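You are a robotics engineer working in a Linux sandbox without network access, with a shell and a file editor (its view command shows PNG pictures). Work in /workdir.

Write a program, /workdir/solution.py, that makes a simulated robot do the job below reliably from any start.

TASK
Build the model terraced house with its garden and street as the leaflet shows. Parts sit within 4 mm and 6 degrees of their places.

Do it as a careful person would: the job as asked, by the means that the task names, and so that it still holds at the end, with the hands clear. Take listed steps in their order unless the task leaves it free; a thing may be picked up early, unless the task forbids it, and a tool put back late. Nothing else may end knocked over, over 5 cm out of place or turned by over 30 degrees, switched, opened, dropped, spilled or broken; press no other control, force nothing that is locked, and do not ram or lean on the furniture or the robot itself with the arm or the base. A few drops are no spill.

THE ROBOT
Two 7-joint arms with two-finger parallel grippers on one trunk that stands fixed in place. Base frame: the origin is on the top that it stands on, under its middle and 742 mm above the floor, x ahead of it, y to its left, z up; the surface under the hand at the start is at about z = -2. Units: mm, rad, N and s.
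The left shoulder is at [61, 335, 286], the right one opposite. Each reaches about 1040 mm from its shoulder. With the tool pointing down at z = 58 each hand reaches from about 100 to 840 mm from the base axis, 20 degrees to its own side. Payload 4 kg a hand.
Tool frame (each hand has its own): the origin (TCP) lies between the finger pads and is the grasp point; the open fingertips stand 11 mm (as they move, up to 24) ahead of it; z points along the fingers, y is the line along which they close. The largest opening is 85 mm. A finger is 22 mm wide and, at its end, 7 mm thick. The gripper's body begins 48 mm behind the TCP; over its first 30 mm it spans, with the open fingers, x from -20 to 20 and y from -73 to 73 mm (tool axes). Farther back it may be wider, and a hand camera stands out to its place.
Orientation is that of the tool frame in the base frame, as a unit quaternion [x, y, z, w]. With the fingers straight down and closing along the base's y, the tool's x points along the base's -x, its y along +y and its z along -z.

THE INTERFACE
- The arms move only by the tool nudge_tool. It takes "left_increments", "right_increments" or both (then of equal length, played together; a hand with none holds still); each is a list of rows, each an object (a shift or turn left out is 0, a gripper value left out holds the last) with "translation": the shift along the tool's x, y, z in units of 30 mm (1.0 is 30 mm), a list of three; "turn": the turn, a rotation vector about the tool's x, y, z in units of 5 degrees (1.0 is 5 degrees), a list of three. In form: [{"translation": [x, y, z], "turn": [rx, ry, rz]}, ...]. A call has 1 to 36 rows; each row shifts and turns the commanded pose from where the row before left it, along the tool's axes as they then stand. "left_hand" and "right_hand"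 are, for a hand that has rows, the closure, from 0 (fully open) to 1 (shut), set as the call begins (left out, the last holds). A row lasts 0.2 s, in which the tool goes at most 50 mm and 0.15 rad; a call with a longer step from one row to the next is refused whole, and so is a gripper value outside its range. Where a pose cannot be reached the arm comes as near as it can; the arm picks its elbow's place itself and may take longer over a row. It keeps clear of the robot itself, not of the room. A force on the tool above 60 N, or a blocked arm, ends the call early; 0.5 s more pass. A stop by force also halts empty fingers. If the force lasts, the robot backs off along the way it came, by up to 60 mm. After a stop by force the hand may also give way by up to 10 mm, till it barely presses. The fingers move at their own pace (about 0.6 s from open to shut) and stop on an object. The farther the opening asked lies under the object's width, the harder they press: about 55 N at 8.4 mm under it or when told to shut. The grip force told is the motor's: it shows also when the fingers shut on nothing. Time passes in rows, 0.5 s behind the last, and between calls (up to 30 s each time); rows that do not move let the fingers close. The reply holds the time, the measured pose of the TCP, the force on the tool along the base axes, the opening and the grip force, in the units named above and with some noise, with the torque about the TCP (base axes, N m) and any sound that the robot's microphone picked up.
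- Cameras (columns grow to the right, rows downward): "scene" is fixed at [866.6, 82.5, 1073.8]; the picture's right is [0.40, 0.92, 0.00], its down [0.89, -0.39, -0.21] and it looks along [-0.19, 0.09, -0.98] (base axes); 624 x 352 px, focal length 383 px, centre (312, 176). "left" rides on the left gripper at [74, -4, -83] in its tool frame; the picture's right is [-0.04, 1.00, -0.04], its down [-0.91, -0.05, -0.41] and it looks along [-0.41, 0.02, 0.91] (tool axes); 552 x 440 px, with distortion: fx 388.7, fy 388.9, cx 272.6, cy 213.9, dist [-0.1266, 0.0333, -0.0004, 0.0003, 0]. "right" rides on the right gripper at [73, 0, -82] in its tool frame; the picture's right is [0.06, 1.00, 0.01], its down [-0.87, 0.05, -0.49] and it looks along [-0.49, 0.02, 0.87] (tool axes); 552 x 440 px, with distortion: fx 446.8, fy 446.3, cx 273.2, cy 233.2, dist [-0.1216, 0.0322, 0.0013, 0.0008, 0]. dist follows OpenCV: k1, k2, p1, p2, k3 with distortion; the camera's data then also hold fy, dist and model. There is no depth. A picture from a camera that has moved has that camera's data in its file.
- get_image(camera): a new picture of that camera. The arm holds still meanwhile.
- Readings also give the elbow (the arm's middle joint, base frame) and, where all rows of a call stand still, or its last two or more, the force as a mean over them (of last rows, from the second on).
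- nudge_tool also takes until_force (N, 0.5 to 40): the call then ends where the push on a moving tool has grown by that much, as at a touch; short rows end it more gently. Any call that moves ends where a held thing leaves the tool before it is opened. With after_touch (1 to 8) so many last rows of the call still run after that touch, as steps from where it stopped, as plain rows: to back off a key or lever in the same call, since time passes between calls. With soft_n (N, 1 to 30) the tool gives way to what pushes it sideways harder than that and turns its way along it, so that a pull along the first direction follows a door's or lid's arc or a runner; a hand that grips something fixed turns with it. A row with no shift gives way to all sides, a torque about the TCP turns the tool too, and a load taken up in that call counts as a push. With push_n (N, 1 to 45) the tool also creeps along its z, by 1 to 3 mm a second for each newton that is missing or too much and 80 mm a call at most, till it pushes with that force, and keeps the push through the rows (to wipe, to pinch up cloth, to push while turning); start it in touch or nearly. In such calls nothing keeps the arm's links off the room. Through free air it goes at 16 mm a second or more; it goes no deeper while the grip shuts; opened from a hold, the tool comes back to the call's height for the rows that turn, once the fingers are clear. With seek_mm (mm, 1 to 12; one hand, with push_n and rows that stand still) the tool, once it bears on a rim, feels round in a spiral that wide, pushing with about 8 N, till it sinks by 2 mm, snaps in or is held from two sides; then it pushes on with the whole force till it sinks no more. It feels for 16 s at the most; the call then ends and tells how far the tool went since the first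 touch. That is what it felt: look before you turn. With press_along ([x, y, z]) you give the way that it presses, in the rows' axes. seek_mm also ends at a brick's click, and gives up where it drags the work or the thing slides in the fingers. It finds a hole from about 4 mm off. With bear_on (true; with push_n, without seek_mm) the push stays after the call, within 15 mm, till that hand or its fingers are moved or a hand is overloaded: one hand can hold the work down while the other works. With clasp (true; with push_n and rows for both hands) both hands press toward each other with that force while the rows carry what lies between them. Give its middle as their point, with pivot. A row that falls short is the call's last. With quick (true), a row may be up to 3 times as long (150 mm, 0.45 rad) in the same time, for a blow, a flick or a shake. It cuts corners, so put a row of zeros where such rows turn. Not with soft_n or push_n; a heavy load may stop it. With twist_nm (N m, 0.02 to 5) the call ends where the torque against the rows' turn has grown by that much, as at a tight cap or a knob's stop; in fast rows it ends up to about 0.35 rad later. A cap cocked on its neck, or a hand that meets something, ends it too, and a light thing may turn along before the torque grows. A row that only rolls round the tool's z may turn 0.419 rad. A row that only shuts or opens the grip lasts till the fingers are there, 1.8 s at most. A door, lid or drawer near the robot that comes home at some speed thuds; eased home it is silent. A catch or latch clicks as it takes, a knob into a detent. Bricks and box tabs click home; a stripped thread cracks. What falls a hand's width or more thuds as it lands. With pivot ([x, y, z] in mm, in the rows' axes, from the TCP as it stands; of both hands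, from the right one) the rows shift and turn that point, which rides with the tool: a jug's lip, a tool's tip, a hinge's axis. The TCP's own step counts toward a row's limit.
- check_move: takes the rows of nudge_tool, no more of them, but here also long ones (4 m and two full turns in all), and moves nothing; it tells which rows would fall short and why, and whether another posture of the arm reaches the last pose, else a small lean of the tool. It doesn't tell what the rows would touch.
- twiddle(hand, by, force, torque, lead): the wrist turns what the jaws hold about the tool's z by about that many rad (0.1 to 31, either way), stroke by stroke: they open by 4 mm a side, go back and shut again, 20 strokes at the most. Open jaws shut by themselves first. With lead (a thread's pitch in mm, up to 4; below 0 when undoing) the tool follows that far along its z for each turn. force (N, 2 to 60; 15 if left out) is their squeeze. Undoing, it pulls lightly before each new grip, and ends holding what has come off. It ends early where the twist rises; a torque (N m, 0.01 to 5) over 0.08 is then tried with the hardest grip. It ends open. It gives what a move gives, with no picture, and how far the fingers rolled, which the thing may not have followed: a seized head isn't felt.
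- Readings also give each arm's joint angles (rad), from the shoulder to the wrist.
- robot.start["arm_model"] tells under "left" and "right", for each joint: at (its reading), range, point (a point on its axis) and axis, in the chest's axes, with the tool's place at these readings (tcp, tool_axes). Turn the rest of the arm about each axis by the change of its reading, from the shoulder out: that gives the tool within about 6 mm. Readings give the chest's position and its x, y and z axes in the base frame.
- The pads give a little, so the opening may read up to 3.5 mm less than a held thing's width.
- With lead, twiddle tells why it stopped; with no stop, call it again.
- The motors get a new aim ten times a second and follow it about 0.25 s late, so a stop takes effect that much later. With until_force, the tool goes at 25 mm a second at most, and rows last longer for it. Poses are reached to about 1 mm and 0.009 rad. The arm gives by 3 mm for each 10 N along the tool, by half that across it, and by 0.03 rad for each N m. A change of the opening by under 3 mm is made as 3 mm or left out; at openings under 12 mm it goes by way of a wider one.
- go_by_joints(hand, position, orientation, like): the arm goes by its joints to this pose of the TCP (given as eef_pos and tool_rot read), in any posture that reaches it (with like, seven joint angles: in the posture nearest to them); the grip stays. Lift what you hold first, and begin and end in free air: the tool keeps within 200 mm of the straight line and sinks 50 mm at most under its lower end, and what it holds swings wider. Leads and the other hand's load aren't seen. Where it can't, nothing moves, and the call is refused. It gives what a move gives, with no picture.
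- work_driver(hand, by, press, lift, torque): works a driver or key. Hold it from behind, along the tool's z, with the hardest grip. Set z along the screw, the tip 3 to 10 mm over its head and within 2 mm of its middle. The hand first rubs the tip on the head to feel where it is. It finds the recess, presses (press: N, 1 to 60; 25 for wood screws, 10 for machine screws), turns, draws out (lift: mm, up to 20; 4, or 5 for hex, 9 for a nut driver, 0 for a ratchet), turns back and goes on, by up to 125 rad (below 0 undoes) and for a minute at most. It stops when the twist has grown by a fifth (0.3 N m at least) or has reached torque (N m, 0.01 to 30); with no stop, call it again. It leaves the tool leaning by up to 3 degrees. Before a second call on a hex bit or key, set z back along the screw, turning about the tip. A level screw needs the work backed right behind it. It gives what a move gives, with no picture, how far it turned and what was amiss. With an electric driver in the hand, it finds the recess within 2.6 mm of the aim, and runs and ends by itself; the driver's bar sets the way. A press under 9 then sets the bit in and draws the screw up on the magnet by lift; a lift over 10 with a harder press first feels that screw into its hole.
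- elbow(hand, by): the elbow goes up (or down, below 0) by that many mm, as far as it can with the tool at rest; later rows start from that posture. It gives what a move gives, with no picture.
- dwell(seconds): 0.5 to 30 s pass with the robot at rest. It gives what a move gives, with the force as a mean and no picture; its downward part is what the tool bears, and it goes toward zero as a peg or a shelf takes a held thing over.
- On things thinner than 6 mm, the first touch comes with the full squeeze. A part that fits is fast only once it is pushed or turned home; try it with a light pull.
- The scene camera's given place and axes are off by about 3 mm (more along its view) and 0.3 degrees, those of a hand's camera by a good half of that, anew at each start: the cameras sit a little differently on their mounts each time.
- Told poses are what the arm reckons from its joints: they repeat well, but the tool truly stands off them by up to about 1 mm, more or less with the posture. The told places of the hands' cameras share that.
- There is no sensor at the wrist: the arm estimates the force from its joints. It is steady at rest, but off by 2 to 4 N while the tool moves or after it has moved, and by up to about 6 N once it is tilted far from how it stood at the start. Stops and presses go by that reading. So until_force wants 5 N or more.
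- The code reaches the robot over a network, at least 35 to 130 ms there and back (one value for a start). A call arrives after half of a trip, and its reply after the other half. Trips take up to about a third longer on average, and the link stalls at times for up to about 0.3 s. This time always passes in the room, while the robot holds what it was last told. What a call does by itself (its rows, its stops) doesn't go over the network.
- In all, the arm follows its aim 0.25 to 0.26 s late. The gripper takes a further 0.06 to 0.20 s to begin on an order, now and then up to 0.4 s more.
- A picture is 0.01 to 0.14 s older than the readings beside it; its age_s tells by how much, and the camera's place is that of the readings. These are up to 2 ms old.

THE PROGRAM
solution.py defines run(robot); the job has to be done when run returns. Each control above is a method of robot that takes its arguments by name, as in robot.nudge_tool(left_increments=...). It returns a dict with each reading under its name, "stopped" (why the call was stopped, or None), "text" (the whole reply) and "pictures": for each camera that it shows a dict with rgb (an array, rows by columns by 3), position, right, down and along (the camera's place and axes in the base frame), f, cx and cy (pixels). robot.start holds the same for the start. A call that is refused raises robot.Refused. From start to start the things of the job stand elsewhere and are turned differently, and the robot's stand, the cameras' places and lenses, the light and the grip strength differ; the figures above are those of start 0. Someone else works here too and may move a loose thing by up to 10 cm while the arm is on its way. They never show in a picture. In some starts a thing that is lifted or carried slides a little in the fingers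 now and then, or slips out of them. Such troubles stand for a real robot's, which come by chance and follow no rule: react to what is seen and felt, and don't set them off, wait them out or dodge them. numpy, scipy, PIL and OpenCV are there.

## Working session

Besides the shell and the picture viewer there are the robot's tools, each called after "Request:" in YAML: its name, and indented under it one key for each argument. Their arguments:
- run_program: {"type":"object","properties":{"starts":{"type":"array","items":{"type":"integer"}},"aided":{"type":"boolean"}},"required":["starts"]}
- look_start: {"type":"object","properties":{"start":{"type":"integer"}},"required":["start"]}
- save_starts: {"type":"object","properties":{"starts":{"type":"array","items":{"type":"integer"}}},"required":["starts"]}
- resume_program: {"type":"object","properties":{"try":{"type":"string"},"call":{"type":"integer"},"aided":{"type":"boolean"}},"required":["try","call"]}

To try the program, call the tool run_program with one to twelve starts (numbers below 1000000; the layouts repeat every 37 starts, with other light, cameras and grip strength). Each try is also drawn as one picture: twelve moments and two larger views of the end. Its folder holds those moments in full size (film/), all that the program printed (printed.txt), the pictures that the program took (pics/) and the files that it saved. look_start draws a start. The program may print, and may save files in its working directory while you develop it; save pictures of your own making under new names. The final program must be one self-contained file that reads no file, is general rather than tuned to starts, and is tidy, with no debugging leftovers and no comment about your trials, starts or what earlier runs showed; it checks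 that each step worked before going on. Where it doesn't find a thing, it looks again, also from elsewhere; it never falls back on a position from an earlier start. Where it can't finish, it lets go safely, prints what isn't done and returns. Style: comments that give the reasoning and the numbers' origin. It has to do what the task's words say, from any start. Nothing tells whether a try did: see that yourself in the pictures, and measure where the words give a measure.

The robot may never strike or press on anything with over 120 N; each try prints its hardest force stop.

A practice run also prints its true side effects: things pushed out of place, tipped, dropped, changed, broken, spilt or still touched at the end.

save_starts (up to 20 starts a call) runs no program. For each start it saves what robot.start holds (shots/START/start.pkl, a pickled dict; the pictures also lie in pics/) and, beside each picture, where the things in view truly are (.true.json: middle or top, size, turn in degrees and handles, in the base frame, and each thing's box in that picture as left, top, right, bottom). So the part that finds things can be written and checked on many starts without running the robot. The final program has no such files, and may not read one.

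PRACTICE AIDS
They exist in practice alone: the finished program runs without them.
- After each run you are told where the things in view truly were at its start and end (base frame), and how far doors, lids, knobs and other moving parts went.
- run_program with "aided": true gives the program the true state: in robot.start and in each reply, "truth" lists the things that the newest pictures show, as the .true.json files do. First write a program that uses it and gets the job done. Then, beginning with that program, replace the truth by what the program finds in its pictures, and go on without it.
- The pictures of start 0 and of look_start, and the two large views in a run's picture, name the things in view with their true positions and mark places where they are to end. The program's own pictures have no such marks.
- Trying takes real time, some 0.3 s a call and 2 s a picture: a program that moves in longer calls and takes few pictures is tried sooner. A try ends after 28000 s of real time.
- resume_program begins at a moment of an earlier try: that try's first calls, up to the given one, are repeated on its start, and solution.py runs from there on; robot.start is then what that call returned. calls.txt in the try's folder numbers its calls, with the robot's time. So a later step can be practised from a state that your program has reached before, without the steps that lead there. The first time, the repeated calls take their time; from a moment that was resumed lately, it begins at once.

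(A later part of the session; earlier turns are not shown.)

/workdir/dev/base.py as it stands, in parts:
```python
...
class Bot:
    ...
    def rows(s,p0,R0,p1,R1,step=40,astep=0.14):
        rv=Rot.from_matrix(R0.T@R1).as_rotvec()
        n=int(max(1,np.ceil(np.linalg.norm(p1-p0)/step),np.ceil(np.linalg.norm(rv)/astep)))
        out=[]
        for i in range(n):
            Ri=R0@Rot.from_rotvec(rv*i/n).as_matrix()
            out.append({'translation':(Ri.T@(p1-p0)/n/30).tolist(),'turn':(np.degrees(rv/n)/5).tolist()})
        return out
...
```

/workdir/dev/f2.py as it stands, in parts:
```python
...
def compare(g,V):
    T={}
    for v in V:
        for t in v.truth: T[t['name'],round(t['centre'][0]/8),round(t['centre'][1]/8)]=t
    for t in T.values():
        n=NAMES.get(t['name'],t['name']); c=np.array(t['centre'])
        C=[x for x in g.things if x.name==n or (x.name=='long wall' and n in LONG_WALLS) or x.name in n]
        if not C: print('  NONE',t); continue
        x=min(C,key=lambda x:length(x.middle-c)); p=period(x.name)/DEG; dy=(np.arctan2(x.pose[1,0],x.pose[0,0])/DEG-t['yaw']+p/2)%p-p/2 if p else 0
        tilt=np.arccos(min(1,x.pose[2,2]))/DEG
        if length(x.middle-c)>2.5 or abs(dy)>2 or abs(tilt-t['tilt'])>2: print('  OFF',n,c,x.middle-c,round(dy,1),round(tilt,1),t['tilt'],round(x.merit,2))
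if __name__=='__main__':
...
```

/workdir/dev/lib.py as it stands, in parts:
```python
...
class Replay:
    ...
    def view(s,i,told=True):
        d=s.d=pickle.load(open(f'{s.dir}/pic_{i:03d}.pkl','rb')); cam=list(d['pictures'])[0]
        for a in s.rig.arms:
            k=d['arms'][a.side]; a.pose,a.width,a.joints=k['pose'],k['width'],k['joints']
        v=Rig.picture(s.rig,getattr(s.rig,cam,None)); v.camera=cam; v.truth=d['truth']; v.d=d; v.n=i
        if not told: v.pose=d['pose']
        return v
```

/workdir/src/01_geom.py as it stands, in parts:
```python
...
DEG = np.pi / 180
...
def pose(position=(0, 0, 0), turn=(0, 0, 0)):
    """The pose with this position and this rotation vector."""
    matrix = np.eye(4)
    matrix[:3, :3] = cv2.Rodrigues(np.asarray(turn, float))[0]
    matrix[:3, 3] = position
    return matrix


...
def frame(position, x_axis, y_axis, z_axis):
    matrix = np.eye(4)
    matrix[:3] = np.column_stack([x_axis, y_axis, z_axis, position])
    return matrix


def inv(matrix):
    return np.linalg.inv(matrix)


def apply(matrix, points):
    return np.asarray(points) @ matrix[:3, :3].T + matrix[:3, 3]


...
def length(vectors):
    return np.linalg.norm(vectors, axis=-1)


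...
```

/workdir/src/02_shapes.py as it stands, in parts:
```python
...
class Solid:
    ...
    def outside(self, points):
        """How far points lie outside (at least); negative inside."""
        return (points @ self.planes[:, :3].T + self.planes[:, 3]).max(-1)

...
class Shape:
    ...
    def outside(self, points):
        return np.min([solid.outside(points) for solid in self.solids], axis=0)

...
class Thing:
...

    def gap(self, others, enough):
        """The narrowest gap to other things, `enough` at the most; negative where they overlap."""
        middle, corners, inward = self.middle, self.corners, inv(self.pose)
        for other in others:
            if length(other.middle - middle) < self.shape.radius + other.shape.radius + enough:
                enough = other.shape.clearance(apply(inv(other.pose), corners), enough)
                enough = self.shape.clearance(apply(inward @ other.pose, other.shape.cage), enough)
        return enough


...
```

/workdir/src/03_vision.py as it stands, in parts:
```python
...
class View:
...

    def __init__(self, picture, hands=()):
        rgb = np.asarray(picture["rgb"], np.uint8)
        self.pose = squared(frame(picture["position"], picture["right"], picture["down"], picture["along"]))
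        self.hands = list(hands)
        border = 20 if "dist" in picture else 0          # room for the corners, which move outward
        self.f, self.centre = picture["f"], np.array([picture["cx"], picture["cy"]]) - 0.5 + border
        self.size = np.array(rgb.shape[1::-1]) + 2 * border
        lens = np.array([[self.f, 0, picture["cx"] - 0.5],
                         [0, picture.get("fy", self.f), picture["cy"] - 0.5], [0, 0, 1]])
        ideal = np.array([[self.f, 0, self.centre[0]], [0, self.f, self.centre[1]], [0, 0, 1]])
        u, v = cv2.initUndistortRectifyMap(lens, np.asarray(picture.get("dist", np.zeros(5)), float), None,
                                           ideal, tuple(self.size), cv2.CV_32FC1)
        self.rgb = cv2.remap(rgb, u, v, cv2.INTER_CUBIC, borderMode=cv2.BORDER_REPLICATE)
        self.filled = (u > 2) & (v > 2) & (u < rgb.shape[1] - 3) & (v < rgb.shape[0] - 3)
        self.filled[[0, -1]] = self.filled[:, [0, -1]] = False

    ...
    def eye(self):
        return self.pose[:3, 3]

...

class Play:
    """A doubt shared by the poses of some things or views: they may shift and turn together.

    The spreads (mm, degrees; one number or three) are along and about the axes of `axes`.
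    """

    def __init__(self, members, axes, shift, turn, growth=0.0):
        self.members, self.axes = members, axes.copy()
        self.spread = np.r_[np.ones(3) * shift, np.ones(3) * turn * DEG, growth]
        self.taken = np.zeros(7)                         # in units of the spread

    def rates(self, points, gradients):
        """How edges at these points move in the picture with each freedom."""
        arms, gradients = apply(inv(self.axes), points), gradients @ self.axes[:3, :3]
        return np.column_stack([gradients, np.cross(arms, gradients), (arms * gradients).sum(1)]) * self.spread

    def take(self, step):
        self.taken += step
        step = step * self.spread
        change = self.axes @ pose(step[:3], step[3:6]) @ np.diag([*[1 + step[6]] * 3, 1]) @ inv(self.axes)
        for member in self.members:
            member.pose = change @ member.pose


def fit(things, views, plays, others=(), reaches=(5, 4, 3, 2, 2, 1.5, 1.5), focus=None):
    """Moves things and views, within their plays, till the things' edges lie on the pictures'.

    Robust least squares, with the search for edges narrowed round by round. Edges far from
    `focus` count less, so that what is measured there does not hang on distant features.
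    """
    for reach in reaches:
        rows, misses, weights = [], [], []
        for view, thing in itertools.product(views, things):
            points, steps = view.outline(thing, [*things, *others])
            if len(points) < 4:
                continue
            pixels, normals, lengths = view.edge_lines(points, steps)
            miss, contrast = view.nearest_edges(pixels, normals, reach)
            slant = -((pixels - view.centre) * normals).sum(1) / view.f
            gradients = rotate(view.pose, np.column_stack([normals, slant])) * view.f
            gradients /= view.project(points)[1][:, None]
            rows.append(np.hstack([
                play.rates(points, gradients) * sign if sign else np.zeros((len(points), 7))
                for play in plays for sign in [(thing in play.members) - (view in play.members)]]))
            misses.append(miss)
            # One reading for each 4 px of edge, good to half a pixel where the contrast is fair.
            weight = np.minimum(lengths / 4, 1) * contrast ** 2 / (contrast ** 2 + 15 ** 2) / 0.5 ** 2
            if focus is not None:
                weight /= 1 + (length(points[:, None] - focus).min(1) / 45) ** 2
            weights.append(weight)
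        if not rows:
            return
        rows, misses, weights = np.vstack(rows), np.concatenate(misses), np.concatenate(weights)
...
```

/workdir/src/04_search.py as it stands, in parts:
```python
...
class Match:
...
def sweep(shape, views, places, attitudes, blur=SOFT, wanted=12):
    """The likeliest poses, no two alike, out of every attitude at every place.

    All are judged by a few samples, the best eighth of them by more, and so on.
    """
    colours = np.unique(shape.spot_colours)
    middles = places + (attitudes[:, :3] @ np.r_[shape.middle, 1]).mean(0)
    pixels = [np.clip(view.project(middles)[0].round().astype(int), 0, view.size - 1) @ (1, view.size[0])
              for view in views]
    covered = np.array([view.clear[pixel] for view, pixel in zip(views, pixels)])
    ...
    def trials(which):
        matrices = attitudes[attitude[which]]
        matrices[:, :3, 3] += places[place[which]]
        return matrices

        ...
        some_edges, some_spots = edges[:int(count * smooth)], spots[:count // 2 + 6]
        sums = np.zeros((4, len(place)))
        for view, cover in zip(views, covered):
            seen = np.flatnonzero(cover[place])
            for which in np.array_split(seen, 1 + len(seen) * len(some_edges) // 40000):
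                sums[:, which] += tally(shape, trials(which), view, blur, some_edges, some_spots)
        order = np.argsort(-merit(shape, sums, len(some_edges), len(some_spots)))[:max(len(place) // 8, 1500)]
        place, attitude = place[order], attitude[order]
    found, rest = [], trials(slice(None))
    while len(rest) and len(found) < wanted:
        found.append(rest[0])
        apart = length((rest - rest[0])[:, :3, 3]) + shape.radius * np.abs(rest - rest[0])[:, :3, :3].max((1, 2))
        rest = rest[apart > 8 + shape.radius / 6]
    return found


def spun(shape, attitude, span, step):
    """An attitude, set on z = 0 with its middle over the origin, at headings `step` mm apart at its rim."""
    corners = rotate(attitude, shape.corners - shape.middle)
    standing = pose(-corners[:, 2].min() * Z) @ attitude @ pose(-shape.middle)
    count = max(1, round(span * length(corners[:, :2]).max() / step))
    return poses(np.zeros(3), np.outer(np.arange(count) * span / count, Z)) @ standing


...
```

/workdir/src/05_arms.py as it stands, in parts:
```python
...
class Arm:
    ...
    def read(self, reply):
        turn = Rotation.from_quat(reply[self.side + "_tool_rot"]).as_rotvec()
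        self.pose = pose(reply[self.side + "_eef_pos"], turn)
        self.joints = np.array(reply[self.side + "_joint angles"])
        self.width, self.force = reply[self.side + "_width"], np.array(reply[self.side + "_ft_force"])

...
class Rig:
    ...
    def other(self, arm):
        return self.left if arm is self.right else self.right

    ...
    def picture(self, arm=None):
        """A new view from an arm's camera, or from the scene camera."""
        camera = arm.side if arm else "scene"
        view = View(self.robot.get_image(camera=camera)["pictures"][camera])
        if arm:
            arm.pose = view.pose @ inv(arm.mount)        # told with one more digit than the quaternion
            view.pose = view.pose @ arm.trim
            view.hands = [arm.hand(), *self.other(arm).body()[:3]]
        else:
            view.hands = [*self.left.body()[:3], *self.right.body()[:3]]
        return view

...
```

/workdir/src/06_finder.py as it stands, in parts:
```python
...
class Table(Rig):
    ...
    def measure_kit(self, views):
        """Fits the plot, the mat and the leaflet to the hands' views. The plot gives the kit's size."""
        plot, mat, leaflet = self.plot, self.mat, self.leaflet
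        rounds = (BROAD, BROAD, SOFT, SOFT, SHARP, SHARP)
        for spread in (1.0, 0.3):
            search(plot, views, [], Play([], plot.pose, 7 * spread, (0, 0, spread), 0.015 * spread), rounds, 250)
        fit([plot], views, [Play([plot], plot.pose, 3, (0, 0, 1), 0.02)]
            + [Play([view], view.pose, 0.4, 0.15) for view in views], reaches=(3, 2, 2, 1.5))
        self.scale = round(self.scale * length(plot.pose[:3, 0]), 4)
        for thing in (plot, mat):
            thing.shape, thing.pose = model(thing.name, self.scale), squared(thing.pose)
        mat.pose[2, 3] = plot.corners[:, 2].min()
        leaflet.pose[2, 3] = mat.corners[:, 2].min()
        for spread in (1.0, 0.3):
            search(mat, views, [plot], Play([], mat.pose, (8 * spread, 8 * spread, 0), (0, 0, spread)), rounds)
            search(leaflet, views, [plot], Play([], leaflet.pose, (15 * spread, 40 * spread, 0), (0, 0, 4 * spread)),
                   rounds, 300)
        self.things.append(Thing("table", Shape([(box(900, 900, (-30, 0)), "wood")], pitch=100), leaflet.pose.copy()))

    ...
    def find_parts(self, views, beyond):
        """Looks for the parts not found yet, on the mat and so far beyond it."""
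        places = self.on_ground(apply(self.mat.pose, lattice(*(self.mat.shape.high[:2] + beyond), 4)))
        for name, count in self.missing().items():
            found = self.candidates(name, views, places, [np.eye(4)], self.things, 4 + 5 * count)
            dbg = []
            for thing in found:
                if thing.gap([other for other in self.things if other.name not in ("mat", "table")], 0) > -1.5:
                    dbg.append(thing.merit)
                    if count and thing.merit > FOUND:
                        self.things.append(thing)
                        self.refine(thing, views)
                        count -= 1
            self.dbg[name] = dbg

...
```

```bash
cd /workdir && python3 - <<'E'
s=open('src/02_shapes.py').read()
s=s.replace('''    def gap(self, others''','''    def overlaps(self, other):
        """Whether a good share of this thing's core lies in the other, or right against it."""
        core = apply(inv(other.pose) @ self.pose, 0.6 * self.shape.spots[:60] + 0.4 * self.shape.middle)
        return (length(self.middle - other.middle) < self.shape.radius + other.shape.radius
                and (other.shape.outside(core) < 3).mean() > 0.15)

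    def gap(self, others''')
open('src/02_shapes.py','w').write(s)
s=open('src/04_search.py').read()
a=s.index("    found, rest = [], trials(slice(None))"); b=s.index("def spun")
s=s[:a]+'''    found, rest = [], trials(slice(None))
    rivals = np.zeros(len(rest))
    while len(rest) and len(found) < wanted:
        found.append(rest[0])
        offsets = apply(inv(rest[0]), rest[:, :3] @ np.r_[shape.middle, 1]) - shape.middle
        apart = length(offsets) + shape.radius * np.abs(rest - rest[0])[:, :3, :3].max((1, 2))
        rivals += (np.abs(offsets) < shape.high - shape.middle + 6).all(1)
        keep = (apart > 8 + shape.radius / 6) & (rivals < 3)
        rest, rivals = rest[keep], rivals[keep]
    return found


'''+s[b:]
s=s.replace("The likeliest poses, no two alike,","The likeliest poses, three at most for one spot,")
open('src/04_search.py','w').write(s)
s=open('src/06_finder.py').read()
s=s.replace('''if thing.gap([other for other in self.things if other.name not in ("mat", "table")], 0) > -1.5:''','''if not any(thing.overlaps(other) for other in self.things if other.name not in ("mat", "table")):''')
s=s.replace('''            + [Play([view], view.pose, 0.4, 0.15) for view in views], reaches=(3, 2, 2, 1.5))
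''','''            + mounts + [Play([view], view.pose, 0.2, 0.02) for view in views], reaches=(3, 2, 2, 1.5))
        for arm, mount in zip(self.arms, mounts):
            arm.trim = arm.trim @ mount.change
''').replace('''        fit([plot], views, [Play''','''        # The pads have fixed where each camera sits; it may yet be turned a little about them.
        mounts = [Play([view for view in views if view.arm is arm], inv(arm.mount), 0.3, 0.2, own=True)
                  for arm in self.arms]
        fit([plot], views, [Play''')
open('src/06_finder.py','w').write(s)
s=open('src/05_arms.py').read()
s=s.replace("            view.pose = view.pose @ arm.trim\n","            view.arm, view.pose = arm, view.pose @ arm.trim\n")
open('src/05_arms.py','w').write(s)
s=open('src/03_vision.py').read()
s=s.replace("def __init__(self, picture, hands=()):","def __init__(self, picture):").replace("        self.hands = list(hands)\n","        self.arm, self.hands = None, []\n")
a=s.index("class Play:"); b=s.index("def fit(")
s=s[:a]+'''class Play:
    """A doubt shared by the poses of some things or views: they may shift, turn and grow together.

    The spreads (mm, degrees; one number or three) are along and about the axes of `axes`, a pose in
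    the base frame or, with `own`, in each member's own frame.
    """

    def __init__(self, members, axes, shift, turn, growth=0.0, own=False):
        self.members, self.axes, self.own = members, axes.copy(), own
        self.spread = np.r_[np.ones(3) * shift, np.ones(3) * turn * DEG, growth]
        self.taken, self.change = np.zeros(7), np.eye(4)    # so far: in spreads, and as a matrix

    def rates(self, member, points, gradients):
        """How edges at these points would move in the picture if they moved with a member."""
        if member not in self.members:
            return np.zeros((len(points), 7))
        axes = member.pose @ self.axes if self.own else self.axes
        arms, gradients = apply(inv(axes), points), gradients @ axes[:3, :3]
        return np.column_stack([gradients, np.cross(arms, gradients), (arms * gradients).sum(1)]) * self.spread

    def take(self, step):
        self.taken += step
        step = step * self.spread
        change = self.axes @ pose(step[:3], step[3:6]) @ np.diag([*[1 + step[6]] * 3, 1]) @ inv(self.axes)
        self.change = change @ self.change
        for member in self.members:
            member.pose = member.pose @ change if self.own else change @ member.pose


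'''+s[b:]
s=s.replace('''            rows.append(np.hstack([
                play.rates(points, gradients) * sign if sign else np.zeros((len(points), 7))
                for play in plays for sign in [(thing in play.members) - (view in play.members)]]))
''','''            rows.append(np.hstack([play.rates(thing, points, gradients) - play.rates(view, points, gradients)
                                   for play in plays]))
''')
open('src/03_vision.py','w').write(s)
E
cd dev; sed -i "s/if length(x.middle-c)>2.5/if length(x.middle-c)>3/" f2.py; export OMP_NUM_THREADS=1; (python3 f2.py a 37 38 39 40 41 42 > ../tmp/o1 2>&1 &  python3 f2.py b 43 44 45 46 47 48 > ../tmp/o2 2>&1; wait); cat ../tmp/o1 ../tmp/o2
```

```text
008_start37 time 4.9 19.1 scale 0.9925 0.991
  OFF roof [443. 411.  49.] [1.09 1.78 2.24] 0.1 0.8 0 0.64
   roof:.64/.00 long wa:.62/.55 plain w:.67/.28 bay win:.71/.30 bay roo:.74/.24 railing:.63/.11 pillar :.37/.01 stack:.78/.00 path:.69/.21 tree:.57/.10 lamp:.26/.05 pot:.67/.06
008_start38 time 4.5 19.7 scale 0.9362 0.937
  OFF railing [639. 339.  14.] [-1.46 -0.04  2.69] 0.2 0.0 0 0.67
   roof:.53/.06 long wa:.77/.68 plain w:.74/.55 bay win:.75/.28 bay roo:.75/.00 railing:.63/.27 pillar :.50/.01 stack:.76/.20 path:.67/.15 tree:.53/.09 lamp:.40/.07 pot:.69/.21
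008_start39 time 4.7 23.0 scale 0.946 0.946
  OFF bay roof [431. 558.  12.] [  38.46 -161.36   35.99] 12.9 1.0 0 0.62
  OFF stack [619. 554.  18.] [ -72.01 -944.39   -8.93] -75.9 11.0 0 0.43
  NONE {'name': 'tiled path', 'centre': [538.0, 629.0, 4.0], 'size': [25.0, 40.0, 9.0], 'yaw': -88.0, 'tilt': 0, 'foot_top_z': [-1.0, 8.0]}
   roof:.61/.05 long wa:.81/.71 plain w:.72/.54 bay win:.80/.24 railing:.51/.42 pillar :.43/.00 stack:.46/.38 path:.24/.23 tree:.57/.03 lamp:.05/.04 pot:.61/.21
008_start40 time 4.8 24.3 scale 0.9632 0.963
   roof:.55/.05 long wa:.78/.60 plain w:.73/.53 bay win:.73/.29 bay roo:.63/.00 railing:.66/.38 pillar :.39/.01 stack:.75/.38 path:.70/.33 tree:.61/.05 lamp:.27/.06 pot:.58/.28
008_start41 time 5.2 27.2 scale 0.9404 0.941
  OFF door wall [574. -54.  32.] [44.44 -0.34 -0.64] 6.0 0.0 0 0.81
   roof:.74/.00 long wa:.72/.70 plain w:.69/.00 bay win:.74/.29 bay roo:.75/.00 railing:.63/.49 pillar :.31/.02 stack:.71/.23 path:.65/.00 tree:.60/.02 lamp:.39/.08 pot:.59/.23
008_start42 time 4.8 26.2 scale 0.9962 0.996
  OFF railing [734. 142.  21.] [0.44 0.65 0.39] 0.3 5.8 0 0.68
   roof:.63/.08 long wa:.74/.63 plain w:.73/.53 bay win:.81/.31 bay roo:.74/.34 railing:.65/.38 pillar :.18/.13 stack:.76/.31 path:.73/.00 tree:.57/.03 lamp:.30/.08 pot:.70/.22
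008_start43 time 4.8 19.8 scale 0.9891 0.989
  OFF roof [404. 273.  45.] [1.85 0.29 3.12] 0.1 1.3 0 0.59
  OFF path [631. 450.   7.] [-240.63  -83.23   -6.18] 2.0 0.0 0 0.28
   roof:.58/.11 long wa:.66/.61 plain w:.72/.49 bay win:.81/.22 bay roo:.65/.22 railing:.63/.00 pillar :.42/.03 stack:.54/.00 path:.29/.24 tree:.45/.05 lamp:.30/.03 pot:.61/.11
008_start44 time 4.8 29.9 scale 0.9279 0.926
   roof:.65/.10 long wa:.74/.65 plain w:.76/.52 bay win:.79/.35 bay roo:.76/.14 railing:.49/.44 pillar :.27/.04 stack:.70/.35 path:.45/.43 tree:.52/.01 lamp:.27/.10 pot:.61/.24
008_start45 time 5.6 25.2 scale 0.9434 0.943
  OFF path [503. 492.  10.] [ 0.58 -0.39 -0.15] 0.4 5.8 0 0.65
   roof:.64/.15 long wa:.80/.68 plain w:.69/.57 bay win:.74/.16 bay roo:.75/.04 railing:.65/.47 pillar :.38/.01 stack:.75/.33 path:.65/.17 tree:.54/.09 lamp:.24/.07 pot:.65/.24
008_start46 time 4.7 23.9 scale 0.9774 0.976
   roof:.66/.10 long wa:.68/.57 plain w:.66/.42 bay win:.78/.00 bay roo:.78/.00 railing:.61/.31 pillar :.16/.10 stack:.76/.29 path:.65/.00 tree:.63/.02 lamp:.30/.09 pot:.68/.20
008_start47 time 4.6 21.5 scale 0.9631 0.963
  OFF plain wall [ 479. -268.   39.] [55.16 -1.31 -0.93] 5.6 0.0 0 0.79
  OFF stack [421. 409.  19.] [-0.66  0.21 -1.17] -0.2 5.7 0 0.65
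   roof:.60/.06 long wa:.77/.66 plain w:.68/.68 bay win:.76/.33 bay roo:.69/.13 railing:.59/.42 pillar :.40/.03 stack:.64/.28 path:.55/.28 tree:.52/.08 lamp:.30/.06 pot:.75/.21
008_start48 time 4.2 18.5 scale 0.9791 0.978
  OFF yard wall [ 655. -160.   32.] [  1.78 -17.61   1.53] 0.3 0.0 0 0.7
  OFF door wall [ 434. -127.   32.] [3.29 3.28 1.56] 0.1 3.7 0 0.67
   roof:.69/.00 long wa:.67/.63 plain w:.56/.43 bay win:.76/.35 bay roo:.67/.32 railing:.62/.20 pillar :.28/.01 stack:.72/.00 path:.70/.47 tree:.48/.13 lamp:.29/.04 pot:.64/.14
```

View /workdir/tmp/a.png

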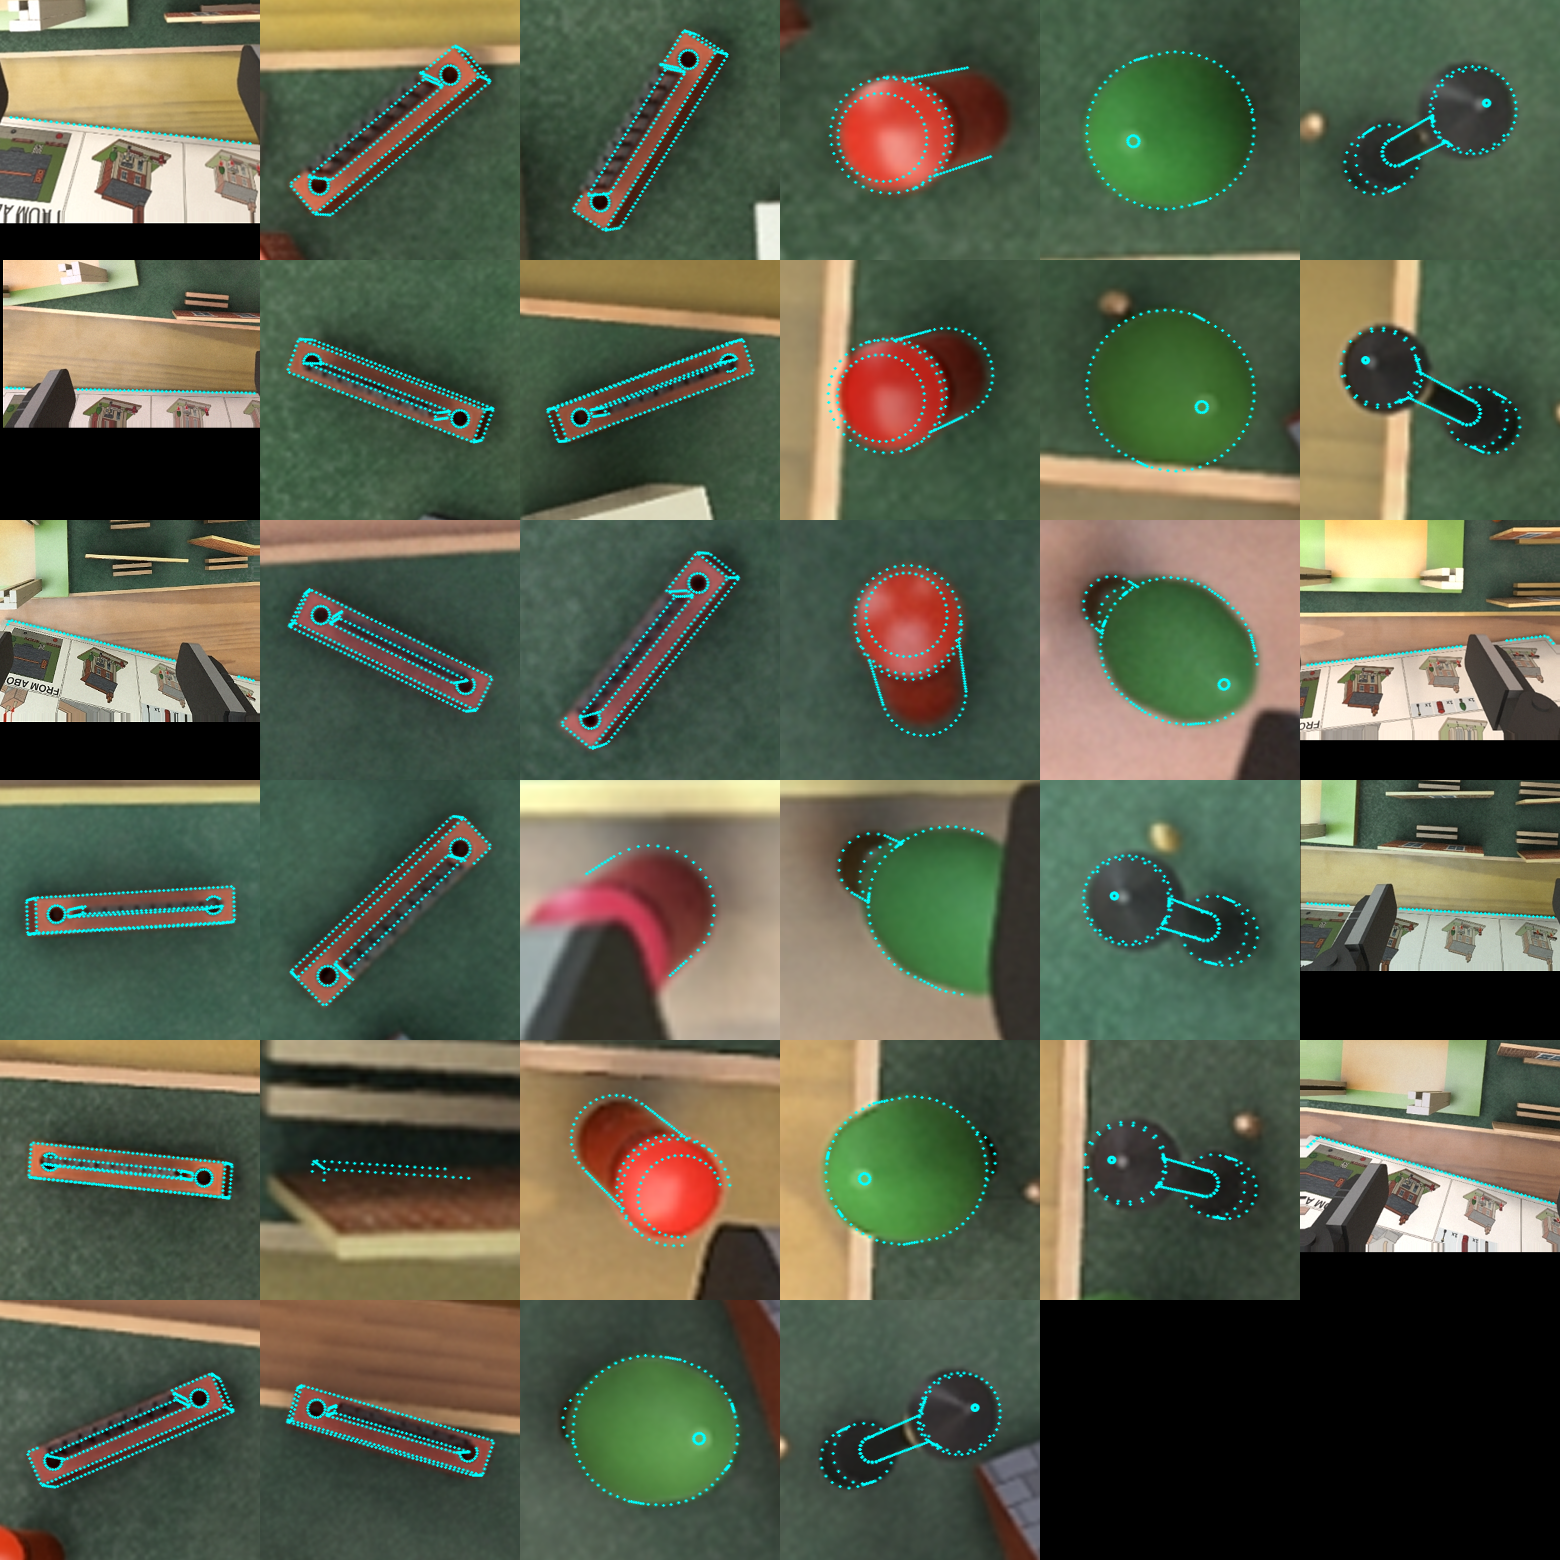

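```bash
cd /workdir && ls -la . src dev runs | head -150 && wc -l src/*.py
```

```text
.:
total 92
drwxr-xr-x  9 agent agent  4096 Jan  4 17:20 .
drwxr-xr-x 22 root  root   4096 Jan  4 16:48 ..
drwxr-xr-x  2 agent agent  4096 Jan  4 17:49 dev
drwxr-xr-x  2 agent agent  4096 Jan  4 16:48 pics
drwxr-xr-x 31 agent agent  4096 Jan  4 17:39 runs
drwxr-xr-x 14 agent agent  4096 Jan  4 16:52 shots
-rw-r--r--  1 agent agent 52931 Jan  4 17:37 solution.py
drwxr-xr-x  2 agent agent  4096 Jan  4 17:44 src
drwxr-xr-x  3 agent agent  4096 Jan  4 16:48 start0
drwxr-xr-x  2 agent agent  4096 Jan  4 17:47 tmp

dev:
total 80
drwxr-xr-x 2 agent agent 4096 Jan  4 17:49 .
drwxr-xr-x 9 agent agent 4096 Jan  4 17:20 ..
-rw-r--r-- 1 agent agent 2157 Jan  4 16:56 base.py
-rw-r--r-- 1 agent agent 1078 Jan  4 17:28 c1.py
-rw-r--r-- 1 agent agent 1499 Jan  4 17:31 c2.py
-rw-r--r-- 1 agent agent 1373 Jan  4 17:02 cam.py
-rw-r--r-- 1 agent agent  423 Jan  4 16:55 e1.py
-rw-r--r-- 1 agent agent 1249 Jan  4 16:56 e2.py
-rw-r--r-- 1 agent agent 2047 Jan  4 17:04 e3.py
-rw-r--r-- 1 agent agent 3719 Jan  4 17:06 e4.py
-rw-r--r-- 1 agent agent 1219 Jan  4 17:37 e5.py
-rw-r--r-- 1 agent agent 1330 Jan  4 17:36 f1.py
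-rw-r--r-- 1 agent agent 1823 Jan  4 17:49 f2.py
-rw-r--r-- 1 agent agent 1831 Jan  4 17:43 k1.py
-rw-r--r-- 1 agent agent 3790 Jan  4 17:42 lib.py
-rw-r--r-- 1 agent agent 1037 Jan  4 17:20 m1.py
-rw-r--r-- 1 agent agent 1226 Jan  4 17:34 m2.py
-rw-r--r-- 1 agent agent 1019 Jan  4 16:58 mont.py
-rw-r--r-- 1 agent agent 2106 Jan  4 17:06 t_ik.py
-rw-r--r-- 1 agent agent 1870 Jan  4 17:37 trace.py

runs:
total 124
drwxr-xr-x 31 agent agent 4096 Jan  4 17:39 .
drwxr-xr-x  9 agent agent 4096 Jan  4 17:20 ..
drwxr-xr-x  3 agent agent 4096 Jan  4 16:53 002_start3
drwxr-xr-x  4 agent agent 4096 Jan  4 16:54 003_start0
drwxr-xr-x  4 agent agent 4096 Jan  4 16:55 004_start0
drwxr-xr-x  4 agent agent 4096 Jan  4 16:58 005_start0
drwxr-xr-x  4 agent agent 4096 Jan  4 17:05 006_start0
drwxr-xr-x  4 agent agent 4096 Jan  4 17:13 007_start0
drwxr-xr-x  4 agent agent 4096 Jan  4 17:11 007_start1
drwxr-xr-x  4 agent agent 4096 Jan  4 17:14 007_start10
drwxr-xr-x  4 agent agent 4096 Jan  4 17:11 007_start11
drwxr-xr-x  4 agent agent 4096 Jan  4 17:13 007_start2
drwxr-xr-x  4 agent agent 4096 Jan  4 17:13 007_start3
drwxr-xr-x  4 agent agent 4096 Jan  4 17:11 007_start4
drwxr-xr-x  4 agent agent 4096 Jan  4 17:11 007_start5
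drwxr-xr-x  4 agent agent 4096 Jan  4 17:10 007_start6
drwxr-xr-x  4 agent agent 4096 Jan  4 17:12 007_start7
drwxr-xr-x  4 agent agent 4096 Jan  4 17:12 007_start8
drwxr-xr-x  4 agent agent 4096 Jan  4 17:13 007_start9
drwxr-xr-x  4 agent agent 4096 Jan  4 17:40 008_start37
drwxr-xr-x  4 agent agent 4096 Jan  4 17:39 008_start38
drwxr-xr-x  4 agent agent 4096 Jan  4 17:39 008_start39
drwxr-xr-x  4 agent agent 4096 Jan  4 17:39 008_start40
drwxr-xr-x  4 agent agent 4096 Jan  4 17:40 008_start41
drwxr-xr-x  4 agent agent 4096 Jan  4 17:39 008_start42
drwxr-xr-x  4 agent agent 4096 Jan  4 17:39 008_start43
drwxr-xr-x  4 agent agent 4096 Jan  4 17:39 008_start44
drwxr-xr-x  4 agent agent 4096 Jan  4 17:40 008_start45
drwxr-xr-x  4 agent agent 4096 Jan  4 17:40 008_start46
drwxr-xr-x  4 agent agent 4096 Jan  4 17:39 008_start47
drwxr-xr-x  4 agent agent 4096 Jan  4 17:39 008_start48

src:
total 76
drwxr-xr-x 2 agent agent  4096 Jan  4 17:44 .
drwxr-xr-x 9 agent agent  4096 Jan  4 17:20 ..
-rw-r--r-- 1 agent agent  2224 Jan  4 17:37 01_geom.py
-rw-r--r-- 1 agent agent 18909 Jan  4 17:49 02_shapes.py
-rw-r--r-- 1 agent agent 11399 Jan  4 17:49 03_vision.py
-rw-r--r-- 1 agent agent  8897 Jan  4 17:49 04_search.py
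-rw-r--r-- 1 agent agent 11919 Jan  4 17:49 05_arms.py
-rw-r--r-- 1 agent agent  7351 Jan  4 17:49 06_finder.py
   76 src/01_geom.py
  356 src/02_shapes.py
  208 src/03_vision.py
  161 src/04_search.py
  223 src/05_arms.py
  131 src/06_finder.py
 1155 total
```

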